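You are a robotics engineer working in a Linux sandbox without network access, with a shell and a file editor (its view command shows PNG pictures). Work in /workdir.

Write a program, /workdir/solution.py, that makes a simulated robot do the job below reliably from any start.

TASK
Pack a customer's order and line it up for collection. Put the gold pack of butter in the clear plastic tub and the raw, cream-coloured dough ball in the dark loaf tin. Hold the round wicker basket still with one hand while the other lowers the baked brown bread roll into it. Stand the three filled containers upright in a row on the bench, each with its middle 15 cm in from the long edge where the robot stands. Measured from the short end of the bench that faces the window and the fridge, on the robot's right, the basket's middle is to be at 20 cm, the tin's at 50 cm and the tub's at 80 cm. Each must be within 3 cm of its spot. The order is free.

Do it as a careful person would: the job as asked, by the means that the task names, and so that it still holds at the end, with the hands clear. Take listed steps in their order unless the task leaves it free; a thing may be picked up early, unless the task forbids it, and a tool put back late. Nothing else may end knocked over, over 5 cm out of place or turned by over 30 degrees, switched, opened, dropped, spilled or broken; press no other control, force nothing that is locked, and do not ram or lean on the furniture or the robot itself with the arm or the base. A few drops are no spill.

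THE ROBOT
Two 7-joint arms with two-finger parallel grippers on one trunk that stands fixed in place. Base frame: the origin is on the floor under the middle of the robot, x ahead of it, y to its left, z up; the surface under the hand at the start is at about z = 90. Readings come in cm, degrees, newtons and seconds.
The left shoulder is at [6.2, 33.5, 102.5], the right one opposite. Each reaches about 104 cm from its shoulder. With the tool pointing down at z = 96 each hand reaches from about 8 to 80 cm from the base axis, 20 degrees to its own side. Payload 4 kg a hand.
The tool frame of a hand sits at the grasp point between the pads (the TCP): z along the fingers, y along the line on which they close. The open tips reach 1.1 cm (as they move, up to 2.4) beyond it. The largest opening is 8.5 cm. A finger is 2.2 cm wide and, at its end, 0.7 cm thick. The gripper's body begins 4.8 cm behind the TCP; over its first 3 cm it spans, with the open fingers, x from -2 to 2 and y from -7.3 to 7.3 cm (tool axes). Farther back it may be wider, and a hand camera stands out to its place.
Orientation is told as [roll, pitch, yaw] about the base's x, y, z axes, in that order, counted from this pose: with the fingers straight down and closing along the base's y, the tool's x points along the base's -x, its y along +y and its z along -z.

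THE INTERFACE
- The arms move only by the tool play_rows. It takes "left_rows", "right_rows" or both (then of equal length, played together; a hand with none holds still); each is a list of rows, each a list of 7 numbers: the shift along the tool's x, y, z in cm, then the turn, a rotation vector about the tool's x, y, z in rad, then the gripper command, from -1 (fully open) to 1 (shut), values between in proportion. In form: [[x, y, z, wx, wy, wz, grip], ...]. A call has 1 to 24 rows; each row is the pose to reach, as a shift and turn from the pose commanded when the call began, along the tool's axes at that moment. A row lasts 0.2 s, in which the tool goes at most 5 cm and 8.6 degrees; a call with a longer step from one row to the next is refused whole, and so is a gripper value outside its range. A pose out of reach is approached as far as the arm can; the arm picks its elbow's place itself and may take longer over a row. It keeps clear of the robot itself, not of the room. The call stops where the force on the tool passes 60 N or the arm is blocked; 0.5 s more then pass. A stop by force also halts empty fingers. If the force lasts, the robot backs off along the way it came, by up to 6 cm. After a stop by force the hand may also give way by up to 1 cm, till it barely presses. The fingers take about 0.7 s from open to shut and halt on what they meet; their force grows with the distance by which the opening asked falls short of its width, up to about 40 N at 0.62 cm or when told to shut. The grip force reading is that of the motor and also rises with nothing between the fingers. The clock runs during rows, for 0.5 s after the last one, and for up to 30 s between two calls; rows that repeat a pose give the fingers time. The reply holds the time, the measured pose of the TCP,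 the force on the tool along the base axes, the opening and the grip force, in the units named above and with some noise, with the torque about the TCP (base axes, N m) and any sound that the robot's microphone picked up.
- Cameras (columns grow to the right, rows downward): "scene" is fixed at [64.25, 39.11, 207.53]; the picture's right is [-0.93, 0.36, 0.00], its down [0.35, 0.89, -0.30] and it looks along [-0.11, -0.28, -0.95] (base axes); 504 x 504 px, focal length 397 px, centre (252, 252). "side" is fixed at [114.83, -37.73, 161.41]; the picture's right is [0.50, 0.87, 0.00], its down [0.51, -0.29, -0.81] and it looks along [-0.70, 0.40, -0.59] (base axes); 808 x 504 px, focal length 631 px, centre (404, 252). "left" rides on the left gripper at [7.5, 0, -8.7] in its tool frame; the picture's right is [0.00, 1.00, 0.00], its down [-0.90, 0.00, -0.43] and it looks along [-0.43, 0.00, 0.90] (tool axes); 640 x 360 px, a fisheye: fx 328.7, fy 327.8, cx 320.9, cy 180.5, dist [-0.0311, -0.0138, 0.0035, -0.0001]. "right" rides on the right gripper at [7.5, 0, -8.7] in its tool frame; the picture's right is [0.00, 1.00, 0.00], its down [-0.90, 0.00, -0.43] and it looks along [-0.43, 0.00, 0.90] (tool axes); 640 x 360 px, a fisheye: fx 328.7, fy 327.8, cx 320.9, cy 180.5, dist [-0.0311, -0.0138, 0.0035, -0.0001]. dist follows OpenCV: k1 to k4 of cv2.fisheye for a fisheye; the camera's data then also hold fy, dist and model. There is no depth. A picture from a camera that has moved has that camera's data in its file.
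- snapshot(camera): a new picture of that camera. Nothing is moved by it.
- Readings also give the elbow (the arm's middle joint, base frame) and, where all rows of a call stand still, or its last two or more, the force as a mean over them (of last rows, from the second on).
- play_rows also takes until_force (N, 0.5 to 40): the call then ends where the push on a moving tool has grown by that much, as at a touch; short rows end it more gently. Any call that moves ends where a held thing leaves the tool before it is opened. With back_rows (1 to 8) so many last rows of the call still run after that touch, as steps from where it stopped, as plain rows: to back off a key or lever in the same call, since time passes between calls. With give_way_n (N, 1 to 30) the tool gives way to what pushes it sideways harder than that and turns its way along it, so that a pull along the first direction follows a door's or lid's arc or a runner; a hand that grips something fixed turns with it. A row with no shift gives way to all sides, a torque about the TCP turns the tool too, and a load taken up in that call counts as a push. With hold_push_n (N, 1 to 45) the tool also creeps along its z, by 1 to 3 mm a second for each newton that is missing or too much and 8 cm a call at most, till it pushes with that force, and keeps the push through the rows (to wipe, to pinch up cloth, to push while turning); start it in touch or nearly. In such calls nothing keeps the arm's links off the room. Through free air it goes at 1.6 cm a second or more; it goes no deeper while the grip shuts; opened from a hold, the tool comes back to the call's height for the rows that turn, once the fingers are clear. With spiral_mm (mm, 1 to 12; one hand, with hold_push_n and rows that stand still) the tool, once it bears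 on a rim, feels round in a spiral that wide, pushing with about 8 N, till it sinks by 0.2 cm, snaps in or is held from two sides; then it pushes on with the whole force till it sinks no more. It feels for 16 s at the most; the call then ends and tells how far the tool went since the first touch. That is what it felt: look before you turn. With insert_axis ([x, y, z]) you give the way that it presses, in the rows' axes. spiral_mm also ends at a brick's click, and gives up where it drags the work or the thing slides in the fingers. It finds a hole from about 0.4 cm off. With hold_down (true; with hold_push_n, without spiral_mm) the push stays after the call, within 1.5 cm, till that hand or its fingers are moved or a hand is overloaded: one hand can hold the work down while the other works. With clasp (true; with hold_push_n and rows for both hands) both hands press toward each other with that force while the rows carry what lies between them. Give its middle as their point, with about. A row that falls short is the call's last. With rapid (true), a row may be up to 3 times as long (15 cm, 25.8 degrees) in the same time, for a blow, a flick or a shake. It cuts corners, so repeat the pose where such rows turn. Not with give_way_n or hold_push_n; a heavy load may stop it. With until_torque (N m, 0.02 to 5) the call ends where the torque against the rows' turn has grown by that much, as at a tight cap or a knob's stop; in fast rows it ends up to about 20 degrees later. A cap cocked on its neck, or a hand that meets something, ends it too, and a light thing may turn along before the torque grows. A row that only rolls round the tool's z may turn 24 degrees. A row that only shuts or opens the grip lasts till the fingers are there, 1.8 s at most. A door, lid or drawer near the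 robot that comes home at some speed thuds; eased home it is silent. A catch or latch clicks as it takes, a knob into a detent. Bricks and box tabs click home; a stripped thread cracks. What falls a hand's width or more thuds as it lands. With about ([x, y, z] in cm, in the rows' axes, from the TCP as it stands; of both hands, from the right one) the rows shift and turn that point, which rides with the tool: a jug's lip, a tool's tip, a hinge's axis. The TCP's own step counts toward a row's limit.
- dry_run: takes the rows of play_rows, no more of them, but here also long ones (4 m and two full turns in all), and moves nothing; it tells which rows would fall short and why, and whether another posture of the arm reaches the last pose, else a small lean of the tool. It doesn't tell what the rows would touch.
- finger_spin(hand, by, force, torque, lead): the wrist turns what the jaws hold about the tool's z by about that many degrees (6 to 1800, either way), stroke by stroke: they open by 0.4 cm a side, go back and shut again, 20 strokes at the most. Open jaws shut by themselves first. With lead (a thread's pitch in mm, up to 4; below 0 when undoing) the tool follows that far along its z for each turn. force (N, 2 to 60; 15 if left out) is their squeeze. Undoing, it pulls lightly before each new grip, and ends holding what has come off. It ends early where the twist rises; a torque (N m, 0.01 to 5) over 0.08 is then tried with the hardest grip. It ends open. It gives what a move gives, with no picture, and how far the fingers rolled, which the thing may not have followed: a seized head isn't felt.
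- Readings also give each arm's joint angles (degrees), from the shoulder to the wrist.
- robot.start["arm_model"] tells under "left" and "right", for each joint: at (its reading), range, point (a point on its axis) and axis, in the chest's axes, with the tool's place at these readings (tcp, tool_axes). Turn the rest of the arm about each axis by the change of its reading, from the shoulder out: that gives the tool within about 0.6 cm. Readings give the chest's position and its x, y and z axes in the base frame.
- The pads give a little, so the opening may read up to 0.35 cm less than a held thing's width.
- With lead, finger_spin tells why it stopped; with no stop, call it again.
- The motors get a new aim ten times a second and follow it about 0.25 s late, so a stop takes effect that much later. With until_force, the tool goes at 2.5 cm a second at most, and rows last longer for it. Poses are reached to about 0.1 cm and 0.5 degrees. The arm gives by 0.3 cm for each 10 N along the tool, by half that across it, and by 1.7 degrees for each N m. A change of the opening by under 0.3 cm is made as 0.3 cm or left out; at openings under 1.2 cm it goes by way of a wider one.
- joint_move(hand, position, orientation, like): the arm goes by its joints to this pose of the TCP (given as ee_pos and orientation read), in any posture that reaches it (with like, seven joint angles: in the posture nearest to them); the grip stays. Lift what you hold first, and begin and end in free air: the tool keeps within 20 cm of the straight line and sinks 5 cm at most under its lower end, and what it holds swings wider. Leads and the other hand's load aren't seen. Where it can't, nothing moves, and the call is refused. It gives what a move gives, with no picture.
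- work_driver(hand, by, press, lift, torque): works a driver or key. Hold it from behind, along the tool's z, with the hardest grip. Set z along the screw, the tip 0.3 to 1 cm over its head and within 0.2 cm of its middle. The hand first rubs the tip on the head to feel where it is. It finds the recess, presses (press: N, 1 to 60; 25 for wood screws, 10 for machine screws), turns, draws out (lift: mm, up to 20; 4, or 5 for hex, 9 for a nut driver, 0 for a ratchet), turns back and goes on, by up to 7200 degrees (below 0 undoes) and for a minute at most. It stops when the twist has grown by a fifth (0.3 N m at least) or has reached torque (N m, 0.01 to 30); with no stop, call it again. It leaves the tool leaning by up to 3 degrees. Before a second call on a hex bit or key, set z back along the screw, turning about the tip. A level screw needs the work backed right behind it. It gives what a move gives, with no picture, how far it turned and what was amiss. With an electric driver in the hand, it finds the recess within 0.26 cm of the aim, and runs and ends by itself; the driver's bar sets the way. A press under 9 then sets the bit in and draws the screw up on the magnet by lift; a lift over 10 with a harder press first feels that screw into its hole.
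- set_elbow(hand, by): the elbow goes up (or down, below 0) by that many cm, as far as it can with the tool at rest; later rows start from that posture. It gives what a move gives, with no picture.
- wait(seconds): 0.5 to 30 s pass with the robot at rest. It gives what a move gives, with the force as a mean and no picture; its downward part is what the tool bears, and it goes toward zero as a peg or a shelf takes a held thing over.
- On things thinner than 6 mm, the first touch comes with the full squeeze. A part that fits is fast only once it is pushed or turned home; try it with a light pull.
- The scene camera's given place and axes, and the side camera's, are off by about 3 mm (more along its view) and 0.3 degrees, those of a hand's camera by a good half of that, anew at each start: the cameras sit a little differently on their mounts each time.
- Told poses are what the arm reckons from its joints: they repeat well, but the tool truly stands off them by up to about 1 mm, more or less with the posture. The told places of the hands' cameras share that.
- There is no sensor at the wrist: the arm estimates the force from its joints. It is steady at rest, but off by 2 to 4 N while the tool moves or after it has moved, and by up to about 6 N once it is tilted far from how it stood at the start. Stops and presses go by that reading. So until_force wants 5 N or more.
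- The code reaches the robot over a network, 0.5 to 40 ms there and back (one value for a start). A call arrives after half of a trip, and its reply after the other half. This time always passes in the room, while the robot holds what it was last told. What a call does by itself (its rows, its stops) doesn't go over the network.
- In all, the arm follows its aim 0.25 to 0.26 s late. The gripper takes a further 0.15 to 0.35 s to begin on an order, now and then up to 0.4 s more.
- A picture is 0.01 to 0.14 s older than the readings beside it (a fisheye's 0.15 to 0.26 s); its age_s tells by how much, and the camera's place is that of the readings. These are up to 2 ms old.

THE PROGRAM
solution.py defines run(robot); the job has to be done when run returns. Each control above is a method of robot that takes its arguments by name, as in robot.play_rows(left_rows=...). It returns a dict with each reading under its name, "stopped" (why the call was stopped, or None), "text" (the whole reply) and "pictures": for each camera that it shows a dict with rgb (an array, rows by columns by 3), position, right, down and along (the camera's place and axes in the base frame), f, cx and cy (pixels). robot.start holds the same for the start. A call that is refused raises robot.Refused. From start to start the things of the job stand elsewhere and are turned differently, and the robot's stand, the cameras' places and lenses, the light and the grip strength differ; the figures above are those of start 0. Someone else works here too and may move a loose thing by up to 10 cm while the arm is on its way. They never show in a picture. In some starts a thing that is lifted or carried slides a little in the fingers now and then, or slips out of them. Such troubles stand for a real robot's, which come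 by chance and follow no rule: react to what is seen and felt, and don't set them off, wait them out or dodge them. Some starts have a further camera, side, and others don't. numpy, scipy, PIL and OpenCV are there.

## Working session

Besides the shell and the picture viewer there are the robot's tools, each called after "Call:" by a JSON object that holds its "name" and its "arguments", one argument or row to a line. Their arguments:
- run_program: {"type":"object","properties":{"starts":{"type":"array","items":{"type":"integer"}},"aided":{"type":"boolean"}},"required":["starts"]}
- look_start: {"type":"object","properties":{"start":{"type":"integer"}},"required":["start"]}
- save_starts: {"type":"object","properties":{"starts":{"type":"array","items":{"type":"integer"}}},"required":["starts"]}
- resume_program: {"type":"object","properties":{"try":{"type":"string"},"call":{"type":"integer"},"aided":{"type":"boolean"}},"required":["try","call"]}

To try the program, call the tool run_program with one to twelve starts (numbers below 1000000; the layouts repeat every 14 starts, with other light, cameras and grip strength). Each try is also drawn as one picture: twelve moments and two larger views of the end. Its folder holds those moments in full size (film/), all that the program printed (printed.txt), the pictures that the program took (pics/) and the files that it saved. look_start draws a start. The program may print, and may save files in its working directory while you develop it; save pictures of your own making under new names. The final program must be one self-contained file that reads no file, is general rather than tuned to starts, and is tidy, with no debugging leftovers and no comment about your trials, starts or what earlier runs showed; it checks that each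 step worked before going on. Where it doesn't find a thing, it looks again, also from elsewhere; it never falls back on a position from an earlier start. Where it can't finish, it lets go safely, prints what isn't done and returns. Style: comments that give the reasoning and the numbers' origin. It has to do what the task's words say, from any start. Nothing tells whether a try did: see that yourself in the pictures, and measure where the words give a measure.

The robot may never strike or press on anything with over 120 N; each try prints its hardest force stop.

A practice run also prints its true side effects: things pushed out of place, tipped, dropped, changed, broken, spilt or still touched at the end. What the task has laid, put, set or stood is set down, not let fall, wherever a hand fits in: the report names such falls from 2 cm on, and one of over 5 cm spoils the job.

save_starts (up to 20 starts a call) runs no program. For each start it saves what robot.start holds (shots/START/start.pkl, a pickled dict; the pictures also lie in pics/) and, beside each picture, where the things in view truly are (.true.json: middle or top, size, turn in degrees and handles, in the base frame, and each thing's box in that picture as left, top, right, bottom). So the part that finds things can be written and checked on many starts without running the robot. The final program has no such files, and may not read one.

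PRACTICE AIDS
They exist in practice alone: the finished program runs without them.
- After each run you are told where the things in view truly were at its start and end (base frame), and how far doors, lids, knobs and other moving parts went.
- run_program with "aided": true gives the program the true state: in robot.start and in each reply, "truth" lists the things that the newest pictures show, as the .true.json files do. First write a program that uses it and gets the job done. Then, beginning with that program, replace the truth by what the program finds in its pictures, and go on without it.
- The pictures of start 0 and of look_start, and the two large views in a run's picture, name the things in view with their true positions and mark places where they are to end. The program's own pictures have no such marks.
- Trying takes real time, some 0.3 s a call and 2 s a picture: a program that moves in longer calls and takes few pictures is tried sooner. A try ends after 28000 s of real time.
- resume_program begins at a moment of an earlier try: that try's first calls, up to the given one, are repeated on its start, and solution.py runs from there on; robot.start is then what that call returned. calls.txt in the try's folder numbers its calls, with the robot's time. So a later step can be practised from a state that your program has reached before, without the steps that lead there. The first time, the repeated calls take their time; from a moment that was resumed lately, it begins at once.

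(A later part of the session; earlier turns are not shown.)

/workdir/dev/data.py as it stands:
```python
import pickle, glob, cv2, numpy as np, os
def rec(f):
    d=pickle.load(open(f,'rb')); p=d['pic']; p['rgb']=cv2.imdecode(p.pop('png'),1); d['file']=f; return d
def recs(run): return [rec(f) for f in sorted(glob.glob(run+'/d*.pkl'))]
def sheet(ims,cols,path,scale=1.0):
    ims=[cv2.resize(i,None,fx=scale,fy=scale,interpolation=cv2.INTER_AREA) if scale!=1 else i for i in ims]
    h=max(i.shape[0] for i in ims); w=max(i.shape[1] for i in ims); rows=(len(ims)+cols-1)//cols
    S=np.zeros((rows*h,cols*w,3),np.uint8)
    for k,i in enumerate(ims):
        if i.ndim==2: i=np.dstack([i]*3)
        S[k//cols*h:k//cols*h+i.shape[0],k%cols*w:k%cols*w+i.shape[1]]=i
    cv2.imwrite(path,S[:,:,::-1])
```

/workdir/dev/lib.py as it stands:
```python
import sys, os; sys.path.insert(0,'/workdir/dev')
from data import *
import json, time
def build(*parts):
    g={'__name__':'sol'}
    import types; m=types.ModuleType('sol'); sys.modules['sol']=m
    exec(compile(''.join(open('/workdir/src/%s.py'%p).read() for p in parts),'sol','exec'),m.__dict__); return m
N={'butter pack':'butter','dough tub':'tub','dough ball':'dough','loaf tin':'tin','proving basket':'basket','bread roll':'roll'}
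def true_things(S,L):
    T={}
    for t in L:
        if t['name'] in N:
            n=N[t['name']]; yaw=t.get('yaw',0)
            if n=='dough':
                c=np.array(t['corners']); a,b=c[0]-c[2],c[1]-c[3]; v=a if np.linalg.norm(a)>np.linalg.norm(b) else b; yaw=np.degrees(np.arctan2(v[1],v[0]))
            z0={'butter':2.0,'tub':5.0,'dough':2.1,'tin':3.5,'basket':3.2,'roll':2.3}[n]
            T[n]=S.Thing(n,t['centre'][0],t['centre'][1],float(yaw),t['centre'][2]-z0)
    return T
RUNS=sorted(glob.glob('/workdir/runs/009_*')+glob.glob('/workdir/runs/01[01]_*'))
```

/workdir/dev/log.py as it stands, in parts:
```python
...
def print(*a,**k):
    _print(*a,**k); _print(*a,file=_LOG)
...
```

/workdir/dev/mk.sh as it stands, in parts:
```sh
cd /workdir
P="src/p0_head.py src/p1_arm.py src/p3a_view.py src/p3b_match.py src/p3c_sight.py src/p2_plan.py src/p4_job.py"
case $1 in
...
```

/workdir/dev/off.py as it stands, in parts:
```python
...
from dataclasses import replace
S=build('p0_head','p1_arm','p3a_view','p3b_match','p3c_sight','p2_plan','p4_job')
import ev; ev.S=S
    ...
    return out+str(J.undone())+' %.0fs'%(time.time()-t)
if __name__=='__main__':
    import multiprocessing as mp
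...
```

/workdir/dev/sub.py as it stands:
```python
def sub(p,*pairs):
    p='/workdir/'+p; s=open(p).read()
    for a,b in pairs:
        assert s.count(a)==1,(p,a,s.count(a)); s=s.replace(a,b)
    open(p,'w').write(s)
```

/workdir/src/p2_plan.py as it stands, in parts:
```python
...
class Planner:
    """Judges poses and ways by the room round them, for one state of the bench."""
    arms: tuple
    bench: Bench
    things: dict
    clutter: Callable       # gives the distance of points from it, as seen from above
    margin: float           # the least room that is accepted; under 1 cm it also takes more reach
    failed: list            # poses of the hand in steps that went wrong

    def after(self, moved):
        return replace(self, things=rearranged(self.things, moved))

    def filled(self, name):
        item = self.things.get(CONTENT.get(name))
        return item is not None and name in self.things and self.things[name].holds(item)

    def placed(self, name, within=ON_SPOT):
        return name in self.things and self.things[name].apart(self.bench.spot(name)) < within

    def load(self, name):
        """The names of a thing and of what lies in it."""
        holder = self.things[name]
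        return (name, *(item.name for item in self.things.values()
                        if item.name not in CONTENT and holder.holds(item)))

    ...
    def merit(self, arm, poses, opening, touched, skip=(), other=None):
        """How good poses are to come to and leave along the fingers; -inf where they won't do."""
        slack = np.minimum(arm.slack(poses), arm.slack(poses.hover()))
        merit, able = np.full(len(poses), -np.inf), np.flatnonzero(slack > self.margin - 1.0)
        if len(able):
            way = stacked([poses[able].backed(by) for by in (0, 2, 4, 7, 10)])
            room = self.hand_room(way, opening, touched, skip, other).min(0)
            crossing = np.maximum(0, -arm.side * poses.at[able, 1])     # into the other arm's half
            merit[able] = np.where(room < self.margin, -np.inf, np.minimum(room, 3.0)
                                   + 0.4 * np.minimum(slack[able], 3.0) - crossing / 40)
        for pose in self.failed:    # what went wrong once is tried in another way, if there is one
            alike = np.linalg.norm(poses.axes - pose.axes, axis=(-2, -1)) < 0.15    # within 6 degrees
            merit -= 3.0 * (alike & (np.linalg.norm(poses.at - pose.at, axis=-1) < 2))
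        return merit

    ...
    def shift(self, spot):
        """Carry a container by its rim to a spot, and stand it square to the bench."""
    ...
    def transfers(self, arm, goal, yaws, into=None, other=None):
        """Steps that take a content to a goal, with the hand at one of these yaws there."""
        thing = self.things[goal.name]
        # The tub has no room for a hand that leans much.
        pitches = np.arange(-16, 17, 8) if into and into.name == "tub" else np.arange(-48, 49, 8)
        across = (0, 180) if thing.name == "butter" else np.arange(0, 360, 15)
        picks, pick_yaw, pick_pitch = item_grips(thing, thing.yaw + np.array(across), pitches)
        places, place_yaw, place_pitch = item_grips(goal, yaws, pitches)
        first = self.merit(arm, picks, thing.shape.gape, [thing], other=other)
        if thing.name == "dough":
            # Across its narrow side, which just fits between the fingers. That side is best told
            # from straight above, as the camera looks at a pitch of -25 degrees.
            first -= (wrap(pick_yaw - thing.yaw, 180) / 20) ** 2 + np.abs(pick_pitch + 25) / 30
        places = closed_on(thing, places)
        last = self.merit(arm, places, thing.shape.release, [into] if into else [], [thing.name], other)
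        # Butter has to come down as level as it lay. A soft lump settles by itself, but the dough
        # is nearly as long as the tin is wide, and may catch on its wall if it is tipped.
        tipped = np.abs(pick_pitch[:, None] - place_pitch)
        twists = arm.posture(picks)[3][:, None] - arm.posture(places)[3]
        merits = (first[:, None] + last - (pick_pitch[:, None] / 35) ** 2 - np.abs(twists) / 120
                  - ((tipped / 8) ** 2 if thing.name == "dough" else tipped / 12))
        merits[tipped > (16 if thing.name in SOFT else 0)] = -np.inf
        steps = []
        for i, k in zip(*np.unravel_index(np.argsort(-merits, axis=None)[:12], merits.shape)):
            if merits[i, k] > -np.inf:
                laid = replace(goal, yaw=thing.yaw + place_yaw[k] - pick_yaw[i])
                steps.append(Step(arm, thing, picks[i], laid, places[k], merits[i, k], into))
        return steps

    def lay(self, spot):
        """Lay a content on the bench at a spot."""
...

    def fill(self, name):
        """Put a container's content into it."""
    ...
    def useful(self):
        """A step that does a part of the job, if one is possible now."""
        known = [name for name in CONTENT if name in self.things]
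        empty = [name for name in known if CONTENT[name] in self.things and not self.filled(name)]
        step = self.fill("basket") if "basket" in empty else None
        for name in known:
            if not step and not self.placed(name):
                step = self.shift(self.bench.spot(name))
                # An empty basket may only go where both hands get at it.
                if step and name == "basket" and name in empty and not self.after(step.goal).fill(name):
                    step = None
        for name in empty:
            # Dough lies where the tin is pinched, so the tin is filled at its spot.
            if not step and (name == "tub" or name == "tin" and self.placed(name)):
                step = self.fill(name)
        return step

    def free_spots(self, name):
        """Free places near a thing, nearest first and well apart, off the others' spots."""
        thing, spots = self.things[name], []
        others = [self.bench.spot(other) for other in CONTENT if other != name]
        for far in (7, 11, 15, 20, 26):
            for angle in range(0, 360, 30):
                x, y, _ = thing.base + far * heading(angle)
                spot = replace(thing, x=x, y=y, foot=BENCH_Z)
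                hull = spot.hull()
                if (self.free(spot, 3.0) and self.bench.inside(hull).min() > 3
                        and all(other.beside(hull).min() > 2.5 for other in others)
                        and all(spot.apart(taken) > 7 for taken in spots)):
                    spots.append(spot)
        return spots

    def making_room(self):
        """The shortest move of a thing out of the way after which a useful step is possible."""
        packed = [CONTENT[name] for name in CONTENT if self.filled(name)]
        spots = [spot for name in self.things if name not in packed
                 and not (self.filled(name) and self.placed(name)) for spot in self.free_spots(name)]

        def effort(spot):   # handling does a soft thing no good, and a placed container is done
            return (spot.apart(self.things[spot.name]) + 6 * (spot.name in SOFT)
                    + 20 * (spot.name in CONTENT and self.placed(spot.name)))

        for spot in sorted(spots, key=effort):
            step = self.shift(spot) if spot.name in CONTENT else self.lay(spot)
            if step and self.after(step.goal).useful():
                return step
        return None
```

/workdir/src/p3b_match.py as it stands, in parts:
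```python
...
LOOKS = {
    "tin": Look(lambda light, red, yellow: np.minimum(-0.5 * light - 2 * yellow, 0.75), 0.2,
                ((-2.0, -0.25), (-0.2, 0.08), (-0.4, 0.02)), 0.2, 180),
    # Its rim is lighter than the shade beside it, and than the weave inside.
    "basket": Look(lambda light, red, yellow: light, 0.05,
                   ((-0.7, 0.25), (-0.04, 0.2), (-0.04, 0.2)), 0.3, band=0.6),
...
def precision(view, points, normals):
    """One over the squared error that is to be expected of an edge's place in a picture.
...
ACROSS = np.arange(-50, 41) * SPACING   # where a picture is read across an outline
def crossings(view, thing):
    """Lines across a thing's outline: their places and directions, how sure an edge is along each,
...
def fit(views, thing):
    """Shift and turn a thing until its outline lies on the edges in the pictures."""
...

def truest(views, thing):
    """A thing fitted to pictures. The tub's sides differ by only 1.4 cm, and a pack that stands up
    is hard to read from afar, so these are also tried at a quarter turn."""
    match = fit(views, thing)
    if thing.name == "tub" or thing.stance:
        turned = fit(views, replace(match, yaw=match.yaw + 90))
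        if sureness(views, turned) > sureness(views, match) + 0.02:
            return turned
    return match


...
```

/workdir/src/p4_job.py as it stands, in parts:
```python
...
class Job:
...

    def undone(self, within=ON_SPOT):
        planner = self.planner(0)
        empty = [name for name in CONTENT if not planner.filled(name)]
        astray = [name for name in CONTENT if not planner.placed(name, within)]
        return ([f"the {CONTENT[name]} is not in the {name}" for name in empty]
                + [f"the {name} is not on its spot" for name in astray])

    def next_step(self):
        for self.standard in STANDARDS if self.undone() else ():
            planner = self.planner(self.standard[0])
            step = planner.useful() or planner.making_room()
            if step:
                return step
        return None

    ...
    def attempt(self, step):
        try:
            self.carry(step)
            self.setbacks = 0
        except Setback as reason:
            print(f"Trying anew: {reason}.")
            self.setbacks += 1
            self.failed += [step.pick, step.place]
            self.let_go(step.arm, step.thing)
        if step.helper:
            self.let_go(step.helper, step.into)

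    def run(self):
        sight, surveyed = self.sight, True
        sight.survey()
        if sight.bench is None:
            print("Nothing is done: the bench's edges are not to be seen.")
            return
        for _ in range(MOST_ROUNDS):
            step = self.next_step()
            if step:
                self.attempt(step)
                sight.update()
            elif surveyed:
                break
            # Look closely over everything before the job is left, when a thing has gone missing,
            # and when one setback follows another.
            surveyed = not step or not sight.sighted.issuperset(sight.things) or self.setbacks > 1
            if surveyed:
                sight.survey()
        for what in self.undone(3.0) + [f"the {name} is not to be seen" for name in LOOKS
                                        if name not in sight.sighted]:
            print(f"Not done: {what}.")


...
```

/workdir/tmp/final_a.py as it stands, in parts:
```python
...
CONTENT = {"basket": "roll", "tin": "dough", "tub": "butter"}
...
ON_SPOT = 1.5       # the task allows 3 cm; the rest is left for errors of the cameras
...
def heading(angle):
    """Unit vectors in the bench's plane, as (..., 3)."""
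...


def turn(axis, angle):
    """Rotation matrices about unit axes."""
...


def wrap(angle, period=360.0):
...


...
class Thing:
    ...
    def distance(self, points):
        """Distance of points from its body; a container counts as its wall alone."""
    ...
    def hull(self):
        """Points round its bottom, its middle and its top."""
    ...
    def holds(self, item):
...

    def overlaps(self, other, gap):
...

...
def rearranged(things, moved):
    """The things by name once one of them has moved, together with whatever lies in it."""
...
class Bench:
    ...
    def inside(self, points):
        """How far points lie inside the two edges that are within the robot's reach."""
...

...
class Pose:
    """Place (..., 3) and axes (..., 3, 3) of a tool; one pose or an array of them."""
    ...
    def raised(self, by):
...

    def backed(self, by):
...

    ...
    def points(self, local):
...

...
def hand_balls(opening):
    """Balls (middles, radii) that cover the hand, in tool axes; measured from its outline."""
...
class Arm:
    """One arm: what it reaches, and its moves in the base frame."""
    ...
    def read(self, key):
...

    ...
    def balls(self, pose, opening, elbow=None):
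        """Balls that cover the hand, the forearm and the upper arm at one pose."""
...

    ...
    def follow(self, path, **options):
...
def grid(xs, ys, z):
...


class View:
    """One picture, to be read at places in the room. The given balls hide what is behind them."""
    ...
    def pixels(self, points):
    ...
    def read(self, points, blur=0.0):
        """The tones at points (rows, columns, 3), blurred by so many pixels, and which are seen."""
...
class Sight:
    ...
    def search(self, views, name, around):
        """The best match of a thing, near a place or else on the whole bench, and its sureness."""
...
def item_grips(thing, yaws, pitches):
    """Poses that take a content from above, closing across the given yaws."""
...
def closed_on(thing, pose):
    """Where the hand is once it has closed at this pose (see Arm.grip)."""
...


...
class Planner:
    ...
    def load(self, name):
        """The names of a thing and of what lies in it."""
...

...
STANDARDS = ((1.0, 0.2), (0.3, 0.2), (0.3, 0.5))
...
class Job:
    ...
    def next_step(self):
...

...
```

View /workdir/tmp/a.png

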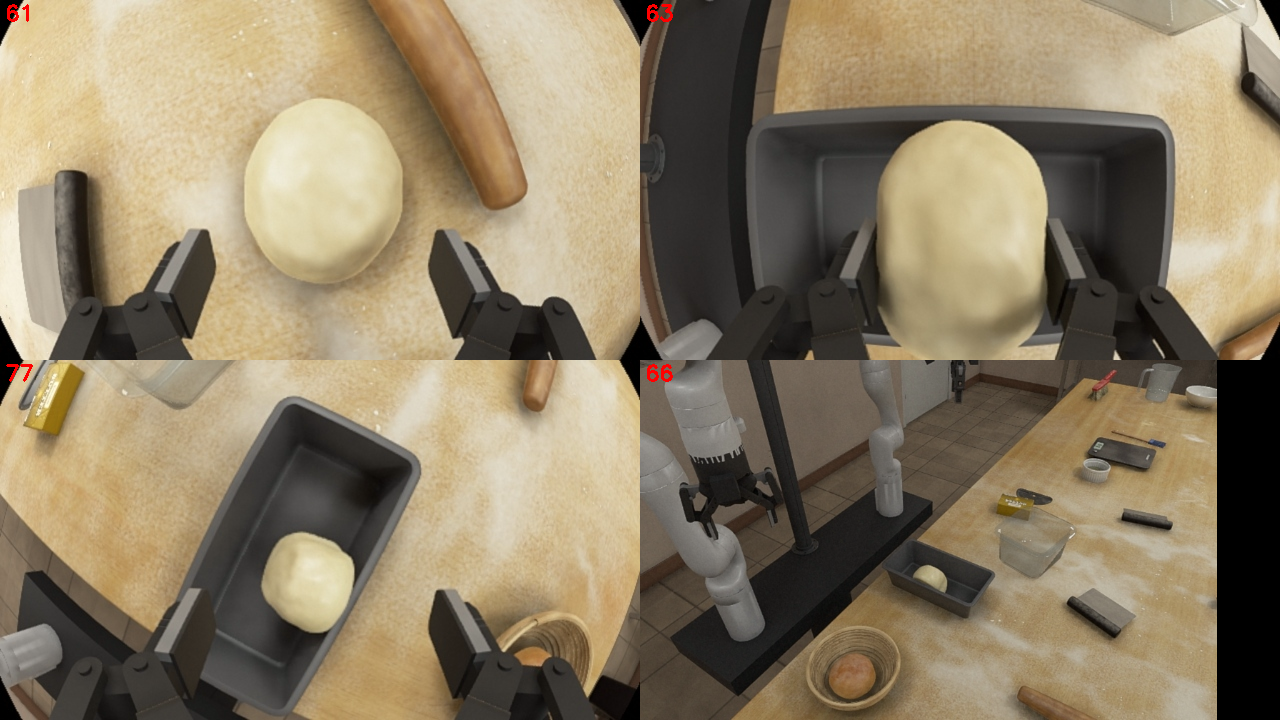

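```bash
cd /workdir/dev; export OMP_NUM_THREADS=1 OPENBLAS_NUM_THREADS=1; cat > dg3.py <<'E'
from lib import *
import re
S=build('p0_head','p1_arm','p3a_view','p3b_match')
ims=[]
for run in ['021_start86','017_start69','017_start63','019_start73','019_start69','019_start63','017_start80','017_start78']:
    L=open('/workdir/runs/%s/log.txt'%run).read().split('\n'); got=None
    for i,l in enumerate(L):
        if l.startswith('STEP') and 'dough>tin' in l:
            f=0
            for m in L[i+1:]:
                if m.startswith('STEP') or m.startswith('Trying'): break
                if m.startswith('  . ') and float(re.search(r'o (\S+)',m)[1])<7: f=1
                if m.startswith('  look') and f: got=int(m.split("'")[1][:3]); break
    d=pickle.load(open('/workdir/runs/%s/d%03d.pkl'%(run,got),'rb')); p=d['pic']; p['rgb']=cv2.imdecode(p['png'],1)
    t=[t for t in d['truth'] if t['name']=='dough ball'][0]; c=np.array(t['centre']); tin=[t for t in d['truth'] if t['name']=='loaf tin'][0]['centre']
    print(run,{k:v for k,v in t.items() if k not in('name','box')})
    v=S.View(p,(np.zeros((1,3)),np.zeros(1)))
    g=S.grid(np.arange(-8,8,.05)+tin[0],np.arange(-8,8,.05)+tin[1],c[2]-0.2)
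    im=cv2.remap(p['rgb'],v.pixels(g).astype(np.float32),None,1)[...,::-1].copy()
    for y in(-5.5,5.5): cv2.line(im,(int(160+y*20),0),(int(160+y*20),320),(0,0,255))
    ims.append(im)
cv2.imwrite('/workdir/tmp/a.png',np.vstack([np.hstack(ims[:4]),np.hstack(ims[4:])]))
E
python3 dg3.py
```

```text
021_start86 {'centre': [50.2, -6.1, 100.6], 'corners': [[47.4, -9.9, 99.9], [52.6, -10.1, 100.6], [52.6, -2.1, 100.2], [48.1, -1.9, 100.4]], 'top_z': 103.6}
017_start69 {'centre': [45.1, -5.9, 100.7], 'corners': [[42.7, -9.8, 99.7], [47.1, -10.0, 100.0], [47.2, -1.4, 100.0], [43.1, -1.4, 100.6]], 'top_z': 103.8}
017_start63 {'centre': [50.0, -10.2, 100.5], 'corners': [[47.7, -14.3, 99.7], [52.1, -14.3, 100.1], [52.0, -5.7, 99.7], [47.8, -5.8, 100.3]], 'top_z': 103.6}
019_start73 {'centre': [44.7, -6.1, 100.5], 'corners': [[42.5, -10.1, 98.9], [47.2, -9.8, 99.0], [47.1, -1.8, 99.8], [42.8, -1.6, 100.1]], 'top_z': 103.5}
019_start69 {'centre': [44.9, -6.0, 101.0], 'corners': [[43.0, -10.3, 100.0], [47.6, -9.7, 100.2], [47.2, -1.8, 99.6], [42.4, -2.1, 100.5]], 'top_z': 103.9}
019_start63 {'centre': [50.0, -10.2, 101.0], 'corners': [[47.8, -14.4, 100.0], [52.5, -14.1, 100.2], [52.6, -6.2, 99.7], [47.8, -6.1, 100.6]], 'top_z': 104.0}
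017_start80 {'centre': [39.9, -5.3, 100.7], 'corners': [[37.5, -9.5, 99.6], [42.3, -9.4, 100.5], [42.0, -1.1, 99.3], [37.3, -1.6, 99.6]], 'top_z': 103.7}
017_start78 {'centre': [40.2, -5.3, 100.5], 'corners': [[37.9, -9.6, 99.4], [42.7, -9.3, 100.2], [42.1, -1.1, 99.2], [37.4, -1.7, 99.6]], 'top_z': 103.5}
```

View /workdir/tmp/a.png

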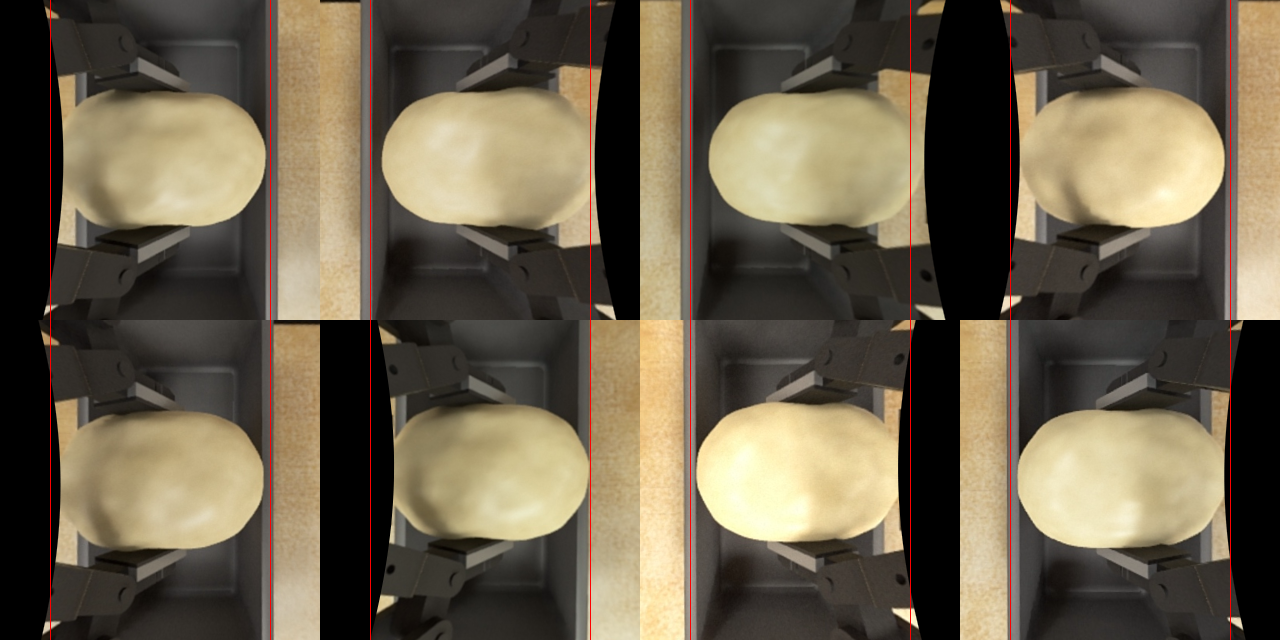

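```bash
cd /workdir/dev; export OMP_NUM_THREADS=1 OPENBLAS_NUM_THREADS=1; cat > dg4.py <<'E'
from lib import *
S=build('p0_head','p1_arm','p2_plan')
np.set_printoptions(linewidth=200,suppress=True,precision=1)
tin=S.Thing('tin',45,-6,0); g=S.Thing('dough',45,-6,0,90.7)
offs=np.array([0,15,25,35,45,60,75,90]); pit=np.array([0,-8,-16,-24,-32,-40])
for op in (8.5,7.2,6.8):
  for up in (0.4,1.0):
    P,y,p=S.item_grips(g,90+offs,pit); P=S.closed_on(g,P).raised(up)
    m,r=S.hand_balls(op); out=[]
    for sl in (slice(0,12),slice(12,None)):
        d=np.min([ (tin.distance(P.backed(b).points(m[sl]))-r[sl]).min(-1) for b in (0,2,4,7)],0); out.append(d.reshape(len(pit),-1))
    print('open',op,'up',up,'offs',offs,' pads | body'); print(np.hstack([pit[:,None],out[0],np.full((len(pit),1),99),out[1]]))
E
python3 dg4.py
```

```text
open 8.5 up 0.4 offs [ 0 15 25 35 45 60 75 90]  pads | body
[[  0.    3.4   2.2   1.5   0.8   0.2  -0.4  -0.8  -0.8  99.    3.6   2.1   1.1   0.3  -0.4  -0.9  -0.9  -0.9]
 [ -8.    3.4   2.2   1.5   0.8   0.2  -0.4  -0.8  -0.8  99.    3.1   1.5   0.6  -0.2  -0.7  -1.   -0.9  -0.9]
 [-16.    3.2   2.    1.3   0.8   0.2  -0.4  -0.8  -0.8  99.    2.5   1.    0.1  -0.6  -1.1  -0.9  -0.9  -1. ]
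 [-24.    2.4   1.4   0.8   0.3  -0.1  -0.4  -0.8  -0.8  99.    1.8   0.4  -0.4  -1.1  -1.2  -0.8  -0.9  -1.2]
 [-32.    1.7   0.7   0.2  -0.2  -0.5  -0.7  -0.8  -0.8  99.    1.   -0.1  -0.9  -1.5  -1.   -0.8  -0.8  -1.3]
 [-40.    0.8  -0.   -0.5  -0.7  -1.   -1.1  -0.8  -0.8  99.    0.1  -0.6  -1.4  -1.1  -1.   -0.8  -0.8  -1.2]]
open 8.5 up 1.0 offs [ 0 15 25 35 45 60 75 90]  pads | body
[[  0.    3.6   2.3   1.6   0.9   0.4  -0.3  -0.6  -0.7  99.    3.8   2.3   1.3   0.6   0.   -0.3  -0.3  -0.3]
 [ -8.    3.5   2.3   1.6   0.9   0.3  -0.3  -0.6  -0.7  99.    3.2   1.7   0.8   0.2  -0.2  -0.4  -0.3  -0.3]
 [-16.    3.3   2.2   1.5   0.9   0.3  -0.3  -0.6  -0.7  99.    2.6   1.1   0.3  -0.2  -0.5  -0.4  -0.4  -0.5]
 [-24.    2.7   1.6   1.    0.5   0.1  -0.3  -0.6  -0.7  99.    2.    0.6  -0.2  -0.6  -0.7  -0.5  -0.5  -0.7]
 [-32.    2.    1.    0.5   0.   -0.3  -0.5  -0.6  -0.7  99.    1.4   0.   -0.7  -1.   -0.8  -0.5  -0.6  -1. ]
 [-40.    1.2   0.3  -0.1  -0.5  -0.7  -0.8  -0.7  -0.7  99.    0.5  -0.5  -1.3  -1.1  -0.7  -0.4  -0.7  -1.3]]
open 7.2 up 0.4 offs [ 0 15 25 35 45 60 75 90]  pads | body
[[  0.    3.3   2.3   1.6   1.1   0.6   0.   -0.3  -0.3  99.    3.5   2.2   1.3   0.6  -0.1  -0.8  -1.1  -1.1]
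 [ -8.    3.3   2.3   1.7   1.1   0.6   0.   -0.3  -0.3  99.    3.    1.7   0.8   0.1  -0.5  -1.1  -1.3  -1.1]
 [-16.    3.1   2.2   1.6   1.1   0.6   0.1  -0.2  -0.3  99.    2.5   1.1   0.4  -0.3  -0.8  -1.3  -1.4  -1.2]
 [-24.    2.5   1.5   1.    0.7   0.4   0.1  -0.2  -0.3  99.    1.7   0.7  -0.1  -0.7  -1.2  -1.5  -1.5  -1.2]
 [-32.    1.7   0.9   0.4   0.1  -0.1  -0.2  -0.2  -0.3  99.    1.   -0.1  -0.5  -1.1  -1.5  -1.2  -1.3  -1.3]
 [-40.    0.8   0.1  -0.2  -0.5  -0.6  -0.6  -0.2  -0.3  99.    0.1  -0.8  -1.   -1.5  -1.2  -1.3  -1.4  -1.4]]
open 7.2 up 1.0 offs [ 0 15 25 35 45 60 75 90]  pads | body
[[  0.    3.4   2.4   1.8   1.2   0.7   0.1  -0.1  -0.2  99.    3.7   2.3   1.4   0.7   0.1  -0.5  -0.7  -0.7]
 [ -8.    3.5   2.4   1.8   1.2   0.7   0.2  -0.1  -0.1  99.    3.2   1.8   1.    0.3  -0.2  -0.7  -0.8  -0.7]
 [-16.    3.3   2.3   1.7   1.3   0.8   0.2  -0.1  -0.1  99.    2.6   1.3   0.5  -0.1  -0.6  -0.9  -0.9  -0.8]
 [-24.    2.7   1.8   1.2   0.8   0.5   0.2  -0.1  -0.1  99.    2.1   0.8   0.   -0.6  -1.   -1.1  -1.1  -1. ]
 [-32.    2.    1.1   0.7   0.4   0.1   0.   -0.1  -0.1  99.    1.3   0.3  -0.4  -1.   -1.4  -1.3  -1.4  -1.1]
 [-40.    1.2   0.5   0.1  -0.1  -0.3  -0.3  -0.   -0.1  99.    0.5  -0.2  -0.8  -1.4  -1.3  -1.1  -1.3  -1.2]]
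open 6.8 up 0.4 offs [ 0 15 25 35 45 60 75 90]  pads | body
[[  0.    3.3   2.3   1.7   1.1   0.7   0.2  -0.1  -0.1  99.    3.5   2.2   1.4   0.6   0.   -0.6  -1.   -1. ]
 [ -8.    3.3   2.3   1.7   1.2   0.7   0.2  -0.1  -0.1  99.    3.    1.7   0.9   0.2  -0.3  -0.9  -1.1  -1. ]
 [-16.    3.1   2.2   1.7   1.2   0.7   0.2  -0.1  -0.1  99.    2.5   1.2   0.4  -0.2  -0.7  -1.2  -1.3  -1. ]
 [-24.    2.5   1.6   1.1   0.7   0.5   0.2  -0.   -0.1  99.    1.7   0.7  -0.   -0.6  -1.1  -1.4  -1.4  -1. ]
 [-32.    1.6   0.9   0.5   0.2   0.   -0.   -0.   -0.1  99.    1.   -0.1  -0.4  -1.   -1.4  -1.4  -1.5  -1.1]
 [-40.    0.8   0.1  -0.1  -0.3  -0.5  -0.4   0.   -0.1  99.    0.1  -0.8  -0.9  -1.4  -1.4  -1.1  -1.3  -1.2]]
open 6.8 up 1.0 offs [ 0 15 25 35 45 60 75 90]  pads | body
[[  0.    3.4   2.4   1.8   1.3   0.8   0.3   0.    0.   99.    3.7   2.3   1.5   0.8   0.2  -0.4  -0.7  -0.7]
 [ -8.    3.4   2.4   1.8   1.3   0.8   0.3   0.    0.   99.    3.1   1.8   1.    0.4  -0.2  -0.7  -0.8  -0.7]
 [-16.    3.3   2.4   1.8   1.3   0.9   0.4   0.1   0.   99.    2.6   1.3   0.6  -0.   -0.5  -0.9  -1.   -0.8]
 [-24.    2.7   1.8   1.3   0.9   0.7   0.4   0.1   0.1  99.    2.1   0.9   0.1  -0.5  -0.9  -1.2  -1.2  -0.9]
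 [-32.    2.    1.2   0.8   0.5   0.3   0.2   0.1   0.1  99.    1.3   0.4  -0.3  -0.9  -1.3  -1.5  -1.5  -1. ]
 [-40.    1.2   0.5   0.2  -0.1  -0.2  -0.1   0.1   0.1  99.    0.5  -0.3  -0.7  -1.2  -1.5  -1.3  -1.5  -1. ]]
```

```bash
cd /workdir; grep "dough ok\|STEP\|Trying" runs/021_start86/log.txt | head -24 | cut -c1-130; awk '{print}' runs/020_start86/calls.txt | sed -n '270,345p' | tr '\n' ';' | cut -c1-2500
```

```text
    dough ok 83.4 -13.4 y88 d0.0 sure 0.59 ['003ri', '006si', '005sc', '004ri', '008ri'] err 0.2 -0.5 z92.1 1.3s
    dough ok 83.5 -13.3 y74 d0.1 sure 0.53 ['010ri', '003ri', '006si', '005sc', '004ri'] err 0.3 -0.4 z92.1 1.5s
    dough ok 83.4 -13.3 y67 d0.1 sure 0.63 ['010ri', '003ri', '012si', '011sc', '004ri'] err 0.2 -0.4 z92.1 0.3s
STEP r roll>basket (42 -31 y-300 l24)>(61 -31 y-280 l24) m9.1 hold(63 -22 y174 l33)
    dough ok 83.3 -13.2 y49 d0.1 sure 0.67 ['010ri', '003ri', '012si', '018sc', '004ri'] err 0.1 -0.3 z92.1 0.2s
    dough ok 83.3 -13.1 y28 d0.2 sure 0.67 ['010ri', '003ri', '012si', '004ri', '022sc'] err 0.1 -0.2 z92.1 0.2s
    dough ok 83.2 -12.9 y-2 d0.2 sure 0.63 ['010ri', '003ri', '004ri', '026si', '025sc'] err 0.0 0.0 z92.1 0.3s
STEP r basket (60 -22 y-170 l15)>(49 -28 y-170 l15) m6.8
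    dough ok 83.2 -12.9 y-15 d0.0 sure 0.68 ['010ri', '003ri', '026si', '032sc', '004ri'] err -0.0 0.0 z92.1 0.2s
    dough ok 83.2 -12.9 y-15 d0.0 sure 0.64 ['010ri', '003ri', '036si', '035sc', '004ri'] err -0.0 0.0 z92.1 0.3s
STEP r tin (57 -8 y-180 l22)>(50 -12 y-180 l22) m8.4
    dough ok 83.2 -12.9 y-15 d0.0 sure 0.67 ['010ri', '003ri', '036si', '042sc', '004ri'] err -0.0 0.0 z92.1 0.2s
    dough ok 83.2 -12.9 y-15 d0.0 sure 0.63 ['010ri', '003ri', '046si', '045sc', '004ri'] err -0.0 0.0 z92.1 0.3s
STEP r dough>tin (83 -13 y-210 l32)>(50 -6 y-90 l32) m2.3
    dough ok 83.2 -12.8 y-23 d0.1 sure 0.69 ['010ri', '051ri', '003ri', '046si', '045sc'] err -0.0 0.1 z92.1 0.2s
Trying anew: there is no room to take the dough as planned.
    dough ok 83.2 -12.8 y-23 d0.0 sure 0.63 ['010ri', '051ri', '003ri', '054si', '053sc'] err -0.0 0.1 z92.1 0.3s
STEP r dough>tin (83 -13 y-203 l32)>(50 -6 y-90 l24) m3.3
    dough ok 83.2 -12.8 y-23 d0.0 sure 0.69 ['010ri', '059ri', '003ri', '054si', '053sc'] err -0.0 0.1 z92.1 0.2s
    dough ok 83.2 -12.8 y-23 d0.0 sure 0.67 ['061ri', '010ri', '059ri', '003ri', '054si'] err -0.0 0.1 z92.1 0.2s
Trying anew: stopped in row 3 (right hand): the held thing left the tool; the commanded pose is now the measured one.
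    dough ok 50.4 -9.4 y-52 d32.9 sure 0.46 ['071ri', '069le', '076ri', '075le', '073sc'] MOVED err 0.8 -1.2 z94.7 1.5s
    dough ok 50.5 -9.1 y-31 d0.3 sure 0.38 ['077ri', '071ri', '069le', '076ri', '075le'] err 0.9 -0.9 z94.7 0.3s
    dough ok 50.8 -8.7 y-2 d0.4 sure 0.21 ['077ri', '071ri', '069le', '081ri', '080le'] err 1.2 -0.5 z94.7 0.2s
270 391.9 s play_rows;271 393.6 s play_rows;272 395.8 s play_rows;273 397.1 s play_rows;274 398.1 s wait;275 399.1 s wait;276 400.2 s wait;277 401.2 s wait;278 402.2 s wait;279 403.2 s wait;280 405.6 s play_rows;281 406.9 s play_rows;282 412.3 s play_rows;283 416.8 s play_rows;284 417.8 s wait;285 417.9 s snapshot;286 417.9 s snapshot;287 417.9 s snapshot;288 418.0 s snapshot;289 422.0 s play_rows;290 423.0 s wait;291 423.1 s snapshot;292 426.4 s play_rows;293 427.4 s wait;294 427.4 s snapshot;295 429.7 s play_rows;296 431.7 s play_rows;297 432.7 s wait;298 432.7 s snapshot;299 435.4 s play_rows;300 436.4 s wait;301 436.4 s snapshot;302 438.1 s play_rows;303 439.2 s wait;304 439.2 s snapshot;305 439.2 s snapshot;306 439.3 s snapshot;307 439.3 s snapshot;308 449.4 s play_rows;309 450.2 s play_rows;310 451.3 s wait;311 451.3 s snapshot;312 456.7 s play_rows;313 457.4 s play_rows;314 459.4 s wait;315 459.4 s snapshot;316 459.4 s snapshot;317 459.5 s snapshot;318 459.5 s snapshot;319 465.5 s play_rows;320 466.5 s wait;321 466.6 s snapshot;322 466.6 s snapshot;323 469.0 s play_rows;324 470.1 s wait;325 470.1 s snapshot;326 470.1 s snapshot;327 472.0 s play_rows;328 477.1 s play_rows;329 478.1 s wait;330 478.1 s snapshot;331 478.2 s snapshot;332 478.2 s snapshot;333 478.2 s snapshot;334 483.1 s play_rows;335 484.1 s wait;336 484.1 s snapshot;337 487.5 s play_rows;338 488.5 s wait;339 488.5 s snapshot;340 490.8 s play_rows;341 492.9 s play_rows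;342 493.9 s wait;343 494.0 s snapshot;344 497.3 s play_rows;345 498.3 s wait;
```

```bash
cd /workdir; python3 - <<'E'
exec(open('dev/sub.py').read())
sub('src/p3b_match.py',('''def truest(views, thing):
    """A thing fitted to pictures. The tub's sides differ by only 1.4 cm, and a pack that stands up
    is hard to read from afar, so these are also tried at a quarter turn."""
    match = fit(views, thing)
''','''def snugness(views, thing):
    """How closely a thing's outline lies on the edges in the pictures; it only serves to compare."""
    lines = [(view, *crossings(view, thing)) for view in views]
    return sum(sure[:, ACROSS == 0].ravel() @ precision(view, points, normals)
               for view, points, normals, sure, _, _ in lines)


def truest(views, thing):
    """A thing fitted to pictures. The sides of the dough and the tub differ by only 1 to 1.4 cm, and
    a pack that stands up is hard to read from afar, so these are also tried at other turns."""
    if thing.name == "dough":
        matches = [fit(views, replace(thing, yaw=thing.yaw + by)) for by in (0, -60, 60)]
        return max(matches, key=lambda match: snugness(views, match))
    match = fit(views, thing)
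'''))
sub('src/p2_plan.py',('''    def load(self, name):
''','''    def undone(self, within=ON_SPOT):
        empty = [name for name in CONTENT if not self.filled(name)]
        astray = [name for name in CONTENT if not self.placed(name, within)]
        return ([f"the {CONTENT[name]} is not in the {name}" for name in empty]
                + [f"the {name} is not on its spot" for name in astray])

    def load(self, name):
'''),('''                # An empty basket may only go where both hands get at it.
                if step and name == "basket" and name in empty and not self.after(step.goal).fill(name):
''','''                # An empty basket or tub only goes to its spot if it can be filled there.
                if step and name != "tin" and name in empty and not self.after(step.goal).fill(name):
'''),('''    def free_spots(self, name):
''','''    def left_over(self):
        """How many parts of the job remain after all the useful steps that can follow."""
        step = self.useful()
        return self.after(step.goal).left_over() if step else len(self.undone())

    def free_spots(self, name):
'''),('''        """The shortest move of a thing out of the way after which a useful step is possible."""
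''','''        """The shortest move of a thing out of the way after which most of the job can be done."""
'''),('''        for spot in sorted(spots, key=effort):
            step = self.shift(spot) if spot.name in CONTENT else self.lay(spot)
            if step and self.after(step.goal).useful():
                return step
        return None
''','''        best, least = None, len(self.undone())
        for spot in sorted(spots, key=effort):
            step = self.shift(spot) if spot.name in CONTENT else self.lay(spot)
            left = self.after(step.goal).left_over() if step else least
            if left < least:
                best, least = step, left
            if not least:
                break
        return best
'''),('((tipped / 8) ** 2 if','((tipped / 6) ** 2 if'),
('# what went wrong once is tried in another way, if there is one','# what keeps going wrong is tried in another way, if there is one'),
('# poses of the hand in steps that went wrong','# poses of the hand in steps that kept going wrong'))
sub('src/p4_job.py',('''    def undone(self, within=ON_SPOT):
        planner = self.planner(0)
        empty = [name for name in CONTENT if not planner.filled(name)]
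        astray = [name for name in CONTENT if not planner.placed(name, within)]
        return ([f"the {CONTENT[name]} is not in the {name}" for name in empty]
                + [f"the {name} is not on its spot" for name in astray])

''',''),('if self.undone() else ()','if self.planner(0).undone() else ()'),
('''        for what in self.undone(3.0) + [f"the {name} is not to be seen" for name in LOOKS
                                        if name not in sight.sighted]:
''','''        unseen = [f"the {name} is not to be seen" for name in LOOKS if name not in sight.sighted]
        for what in self.planner(0).undone(3.0) + unseen:
'''),('''            self.failed += [step.pick, step.place]
''','''            if self.setbacks > 1:       # a single one is mostly chance, not the fault of the poses
                self.failed += [step.pick, step.place]
'''),('# poses of the hand in steps that went wrong','# poses of the hand in steps that kept going wrong'))
E
cd dev; export OMP_NUM_THREADS=1 OPENBLAS_NUM_THREADS=1; cat > dy.py <<'E'
from lib import *
import re, types
from dataclasses import replace
S=build('p0_head','p1_arm','p3a_view','p3b_match')
start=pickle.load(open('/workdir/shots/0/start.pkl','rb'))
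ARMS={n:S.Arm(types.SimpleNamespace(start=start),n) for n in('left','right')}
def view(run,n):
    d=pickle.load(open(run+'/d%03d.pkl'%n,'rb')); p=d['pic']; p['rgb']=cv2.imdecode(p['png'],1)
    B=[ARMS[k].balls(S.Pose(a[0],a[1]),a[2],np.array(a[3])) for k,a in d['arms'].items()]
    return S.View(p,(np.vstack([b[0] for b in B]),np.concatenate([b[1] for b in B])))
for run in sorted(glob.glob('/workdir/runs/017_*')+glob.glob('/workdir/runs/019_*')+glob.glob('/workdir/runs/021_*')):
    L=open(run+'/log.txt').read().split('STEP')[0].split('\n'); l=[x for x in L if 'dough ok' in x][-1]; w=l.split()
    V=[view(run,int(t[:3])) for t in re.findall(r"'(\w+)'",l)]
    t0=time.time(); r=[S.truest(V,S.Thing('dough',float(w[2]),float(w[3]),y)).yaw for y in (-24,20,66,110)]
    print(run[-11:],'was %.0f'%S.wrap(float(w[4][1:])+24,180),'now',np.round(S.wrap(np.array(r)+24,180)),'%.2f'%((time.time()-t0)/4))
E
python3 dy.py
```

```text
017_start63 was 6 now [ 3.  3.  4. -9.] 0.20
017_start65 was 5 now [ 2.  1. -1.  6.] 0.31
017_start68 was -5 now [-3.  7.  1. -2.] 0.30
017_start69 was -10 now [ -8. -16.   1.  -7.] 0.29
017_start71 was -4 now [ 2. -1. -4. 11.] 0.30
017_start74 was 7 now [ 0.  0.  0. -9.] 0.31
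017_start75 was 1 now [ 0. -2.  1. -9.] 0.32
017_start76 was 8 now [-2. -5. -8. -7.] 0.30
017_start77 was -4 now [-3. -5.  1. -0.] 0.23
017_start78 was -13 now [ 0. -6.  8.  3.] 0.30
017_start79 was 0 now [ 0. -8. -6. -9.] 0.28
017_start80 was -16 now [ -3. -13.   9.  -1.] 0.30
019_start63 was 6 now [ 0.  0.  4. -9.] 0.21
019_start69 was -61 now [ -8. -16.   1.  -4.] 0.30
019_start73 was 1 now [  3.   2.  -1. -17.] 0.30
019_start77 was 2 now [0. 7. 5. 3.] 0.31
021_start86 was -89 now [ 0. -2. -2.  2.] 0.30
```

```bash
cd /workdir/dev; export OMP_NUM_THREADS=1 OPENBLAS_NUM_THREADS=1; cat > mc.py <<'E'
# Monte Carlo of the planner: noise, one disturbance
from lib import *
import types
from dataclasses import replace
S=build('p0_head','p1_arm','p3a_view','p3b_match','p3c_sight','p2_plan','p4_job')
def load_start(i):
    s=pickle.load(open(f'/workdir/shots/{i}/start.pkl','rb')); L=[]
    for f in glob.glob(f'/workdir/shots/{i}/pics/*.true.json'): L+=json.load(open(f))['things']
    T=true_things(S,L); d=T['dough']; T['dough']=replace(d,yaw=-24.)
    s['pictures']={k:None for k in s['pictures']}
    return s,{k:replace(t,foot=90.) for k,t in T.items()},np.array([d.x-48.2,d.y-43.1,90.])
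ST=[load_start(i) for i in range(14)]
def clut(c,grow):
    def f(p):
        q=p-c; x,y=q[...,0],q[...,1]; rb=S.rounded_box
        return np.min([rb(x-70.2,y-33.2,(27.5,2),1.5),rb(x-51.4,y-64.1,(7,5.5),1),rb(x-20,y-100.7,(6,3.3),2),rb(x-33,y-125,(4.5,4.5),4.5),rb(x-53,y-107.8,(7,4.5),1)],axis=0)-grow
    return f
def one(seed):
    rng=np.random.default_rng(seed); s,T,c=ST[seed%14]; T=dict(T)
    J=S.Job(types.SimpleNamespace(start=s)); J.sight.bench=b=S.Bench(c+np.r_[rng.normal(0,.3),rng.normal(0,.6),0],0.)
    f=clut(c,rng.uniform(0,1)); J.sight.clutter=types.SimpleNamespace(distances=lambda k:f); f0=clut(c,0)
    when=rng.integers(0,7); out=[]; t0=time.process_time(); worst=0
    for k in range(20):
        if k==when:
            loose=[n for n in T if T[n].foot<90.3]; n=loose[rng.integers(len(loose))]
            for _ in range(50):
                x,y,_=T[n].base+rng.uniform(5,10)*S.heading(rng.uniform(0,360)); g=replace(T[n],x=x,y=y,yaw=T[n].yaw+rng.uniform(-8,8))
                if all(not g.overlaps(o,1.5) and not o.overlaps(g,1.5) for m,o in T.items() if m!=n and not T[n].holds(o)) and f0(g.hull()).min()>1 and b.inside(g.hull()).min()>1:
                    T=S.rearranged(T,g); out.append('[%s->%.0f,%.0f]'%(n,x,y)); break
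        J.sight.things={n:replace(t,x=t.x+rng.normal(0,.15),y=t.y+rng.normal(0,.15),yaw=t.yaw+rng.normal(0,5 if n=='dough' else 1)) for n,t in T.items()}
        t=time.process_time(); st=J.next_step(); worst=max(worst,time.process_time()-t)
        if not st: break
        out.append(st.arm.name[0]+' '+st.thing.name+('>' if st.into else '')+('' if J.standard==S.STANDARDS[0] else '!'))
        T=S.rearranged(T,replace(st.goal,x=st.goal.x+rng.normal(0,.25),y=st.goal.y+rng.normal(0,.25)))
    u=J.planner(0).undone(3.0)
    return '%s %d L%d n%d worst %.0fs: %s %s'%('FAIL' if u else 'ok',seed,seed%14,k,worst,', '.join(out),u or ''),
if __name__=='__main__':
    import multiprocessing as mp
    A=sys.argv[1:]; seeds=range(int(A[0]),int(A[1])) if len(A)==2 else list(map(int,A[1:]))
    for o in mp.Pool(2).imap(one,seeds): print(o[0],flush=True)
E
timeout 570 python3 mc.py 0 140 > ../tmp/mc1.txt; wc -l ../tmp/mc1.txt; grep FAIL ../tmp/mc1.txt; awk '{print $4}' ../tmp/mc1.txt | sort | uniq -c; sort -k6 -n ../tmp/mc1.txt | tail -8 | cut -c1-200; grep -c '!' ../tmp/mc1.txt
```

```text
140 ../tmp/mc1.txt
     77 n6
     57 n7
      6 n8
ok 93 L9 n6 worst 1s: r roll>, [dough->82,-12], r basket, r tin, l tub, r dough>, l butter> 
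ok 94 L10 n6 worst 1s: r roll>, r basket, r tin, [butter->35,21], r dough>, l butter>, l tub 
ok 95 L11 n6 worst 1s: r roll>, r basket, r tin, [tub->63,23], r dough>, l butter>, l tub 
ok 96 L12 n7 worst 1s: l roll>, r basket, l tin, l dough>, l butter>, l tub, [tin->42,10], r tin 
ok 97 L13 n7 worst 1s: l roll>, r basket, r tin, [basket->51,-29], r basket, r dough>, l butter>, l tub 
ok 98 L0 n6 worst 1s: [tub->60,36], r roll>, r basket, l tin, l tub, l dough>, l butter> 
ok 99 L1 n7 worst 1s: r roll>, r basket, r tin, l tub, r dough>, l butter>, [basket->48,-35], r basket 
ok 124 L12 n6 worst 3s: [basket->63,-32], r basket, r roll>, l tin, l dough>, l butter>, l tub 
0
```

```bash
cd /workdir/dev; export OMP_NUM_THREADS=1 OPENBLAS_NUM_THREADS=1; cat > mc91.py <<'E'
from mc import *
s,T,c=ST[7]; Th=S.Thing
for bx,by in ((60.9,1.3),(60.9,0.3),(59,-0.5),(55,3),(50,4)):
    T=dict(tin=Th('tin',50,-11.6),basket=Th('basket',50,-42.1),tub=Th('tub',49.6,18.5),butter=Th('butter',bx,by,159),roll=Th('roll',50,-42,0,90.7),dough=Th('dough',50,-11.5,90,90.7))
    J=S.Job(types.SimpleNamespace(start=s)); J.sight.bench=S.Bench(c+[0,-.8,0],0.); f=clut(c,.5); J.sight.clutter=types.SimpleNamespace(distances=lambda k:f); out=[]; t=time.time()
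    for k in range(8):
        J.sight.things=T; st=J.next_step()
        if not st: break
        out.append('%s %s%s %.0f %.0f %s'%(st.arm.name[0],st.thing.name,'>'*bool(st.into),st.goal.x,st.goal.y,J.standard)); T=S.rearranged(T,st.goal)
    print(bx,by,out,J.planner(0).undone(),'%.0fs'%(time.time()-t))
E
python3 mc91.py; timeout 500 python3 mc.py 140 1200 > ../tmp/mc2.txt; wc -l ../tmp/mc2.txt; grep FAIL ../tmp/mc2.txt; awk '{print $4}' ../tmp/mc2.txt | sort | uniq -c; grep '!' ../tmp/mc2.txt | cut -c1-200
```

```text
60.9 1.3 ['r butter 68 1 (0.3, 0.2)', 'l butter> 50 18 (1.0, 0.2)'] [] 0s
60.9 0.3 [] ['the butter is not in the tub'] 1s
59 -0.5 [] ['the butter is not in the tub'] 1s
55 3 ['l tub 50 26 (1.0, 0.2)', 'l butter> 50 26 (1.0, 0.2)', 'l tub 50 18 (1.0, 0.2)'] [] 0s
50 4 ['l tub 50 26 (1.0, 0.2)', 'l butter> 50 26 (1.0, 0.2)', 'l tub 50 18 (1.0, 0.2)'] [] 0s
1060 ../tmp/mc2.txt
FAIL 282 L2 n4 worst 1s: r roll>, r basket, [butter->49,37], r tin, r dough> ['the butter is not in the tub', 'the tub is not on its spot']
      1 n4
      3 n5
    575 n6
    438 n7
     42 n8
      1 n9
ok 327 L5 n6 worst 0s: r roll>, r basket, r tin, l tub, [butter->51,48], r dough>, l butter>! 
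ok 1027 L5 n6 worst 0s: r roll>, r basket, [butter->54,49], r tin, r dough>, l tub!, l butter>! 
ok 1080 L2 n6 worst 0s: r roll>, [dough->89,-15], r basket, r tin, l butter>, l tub, r dough>! 
```

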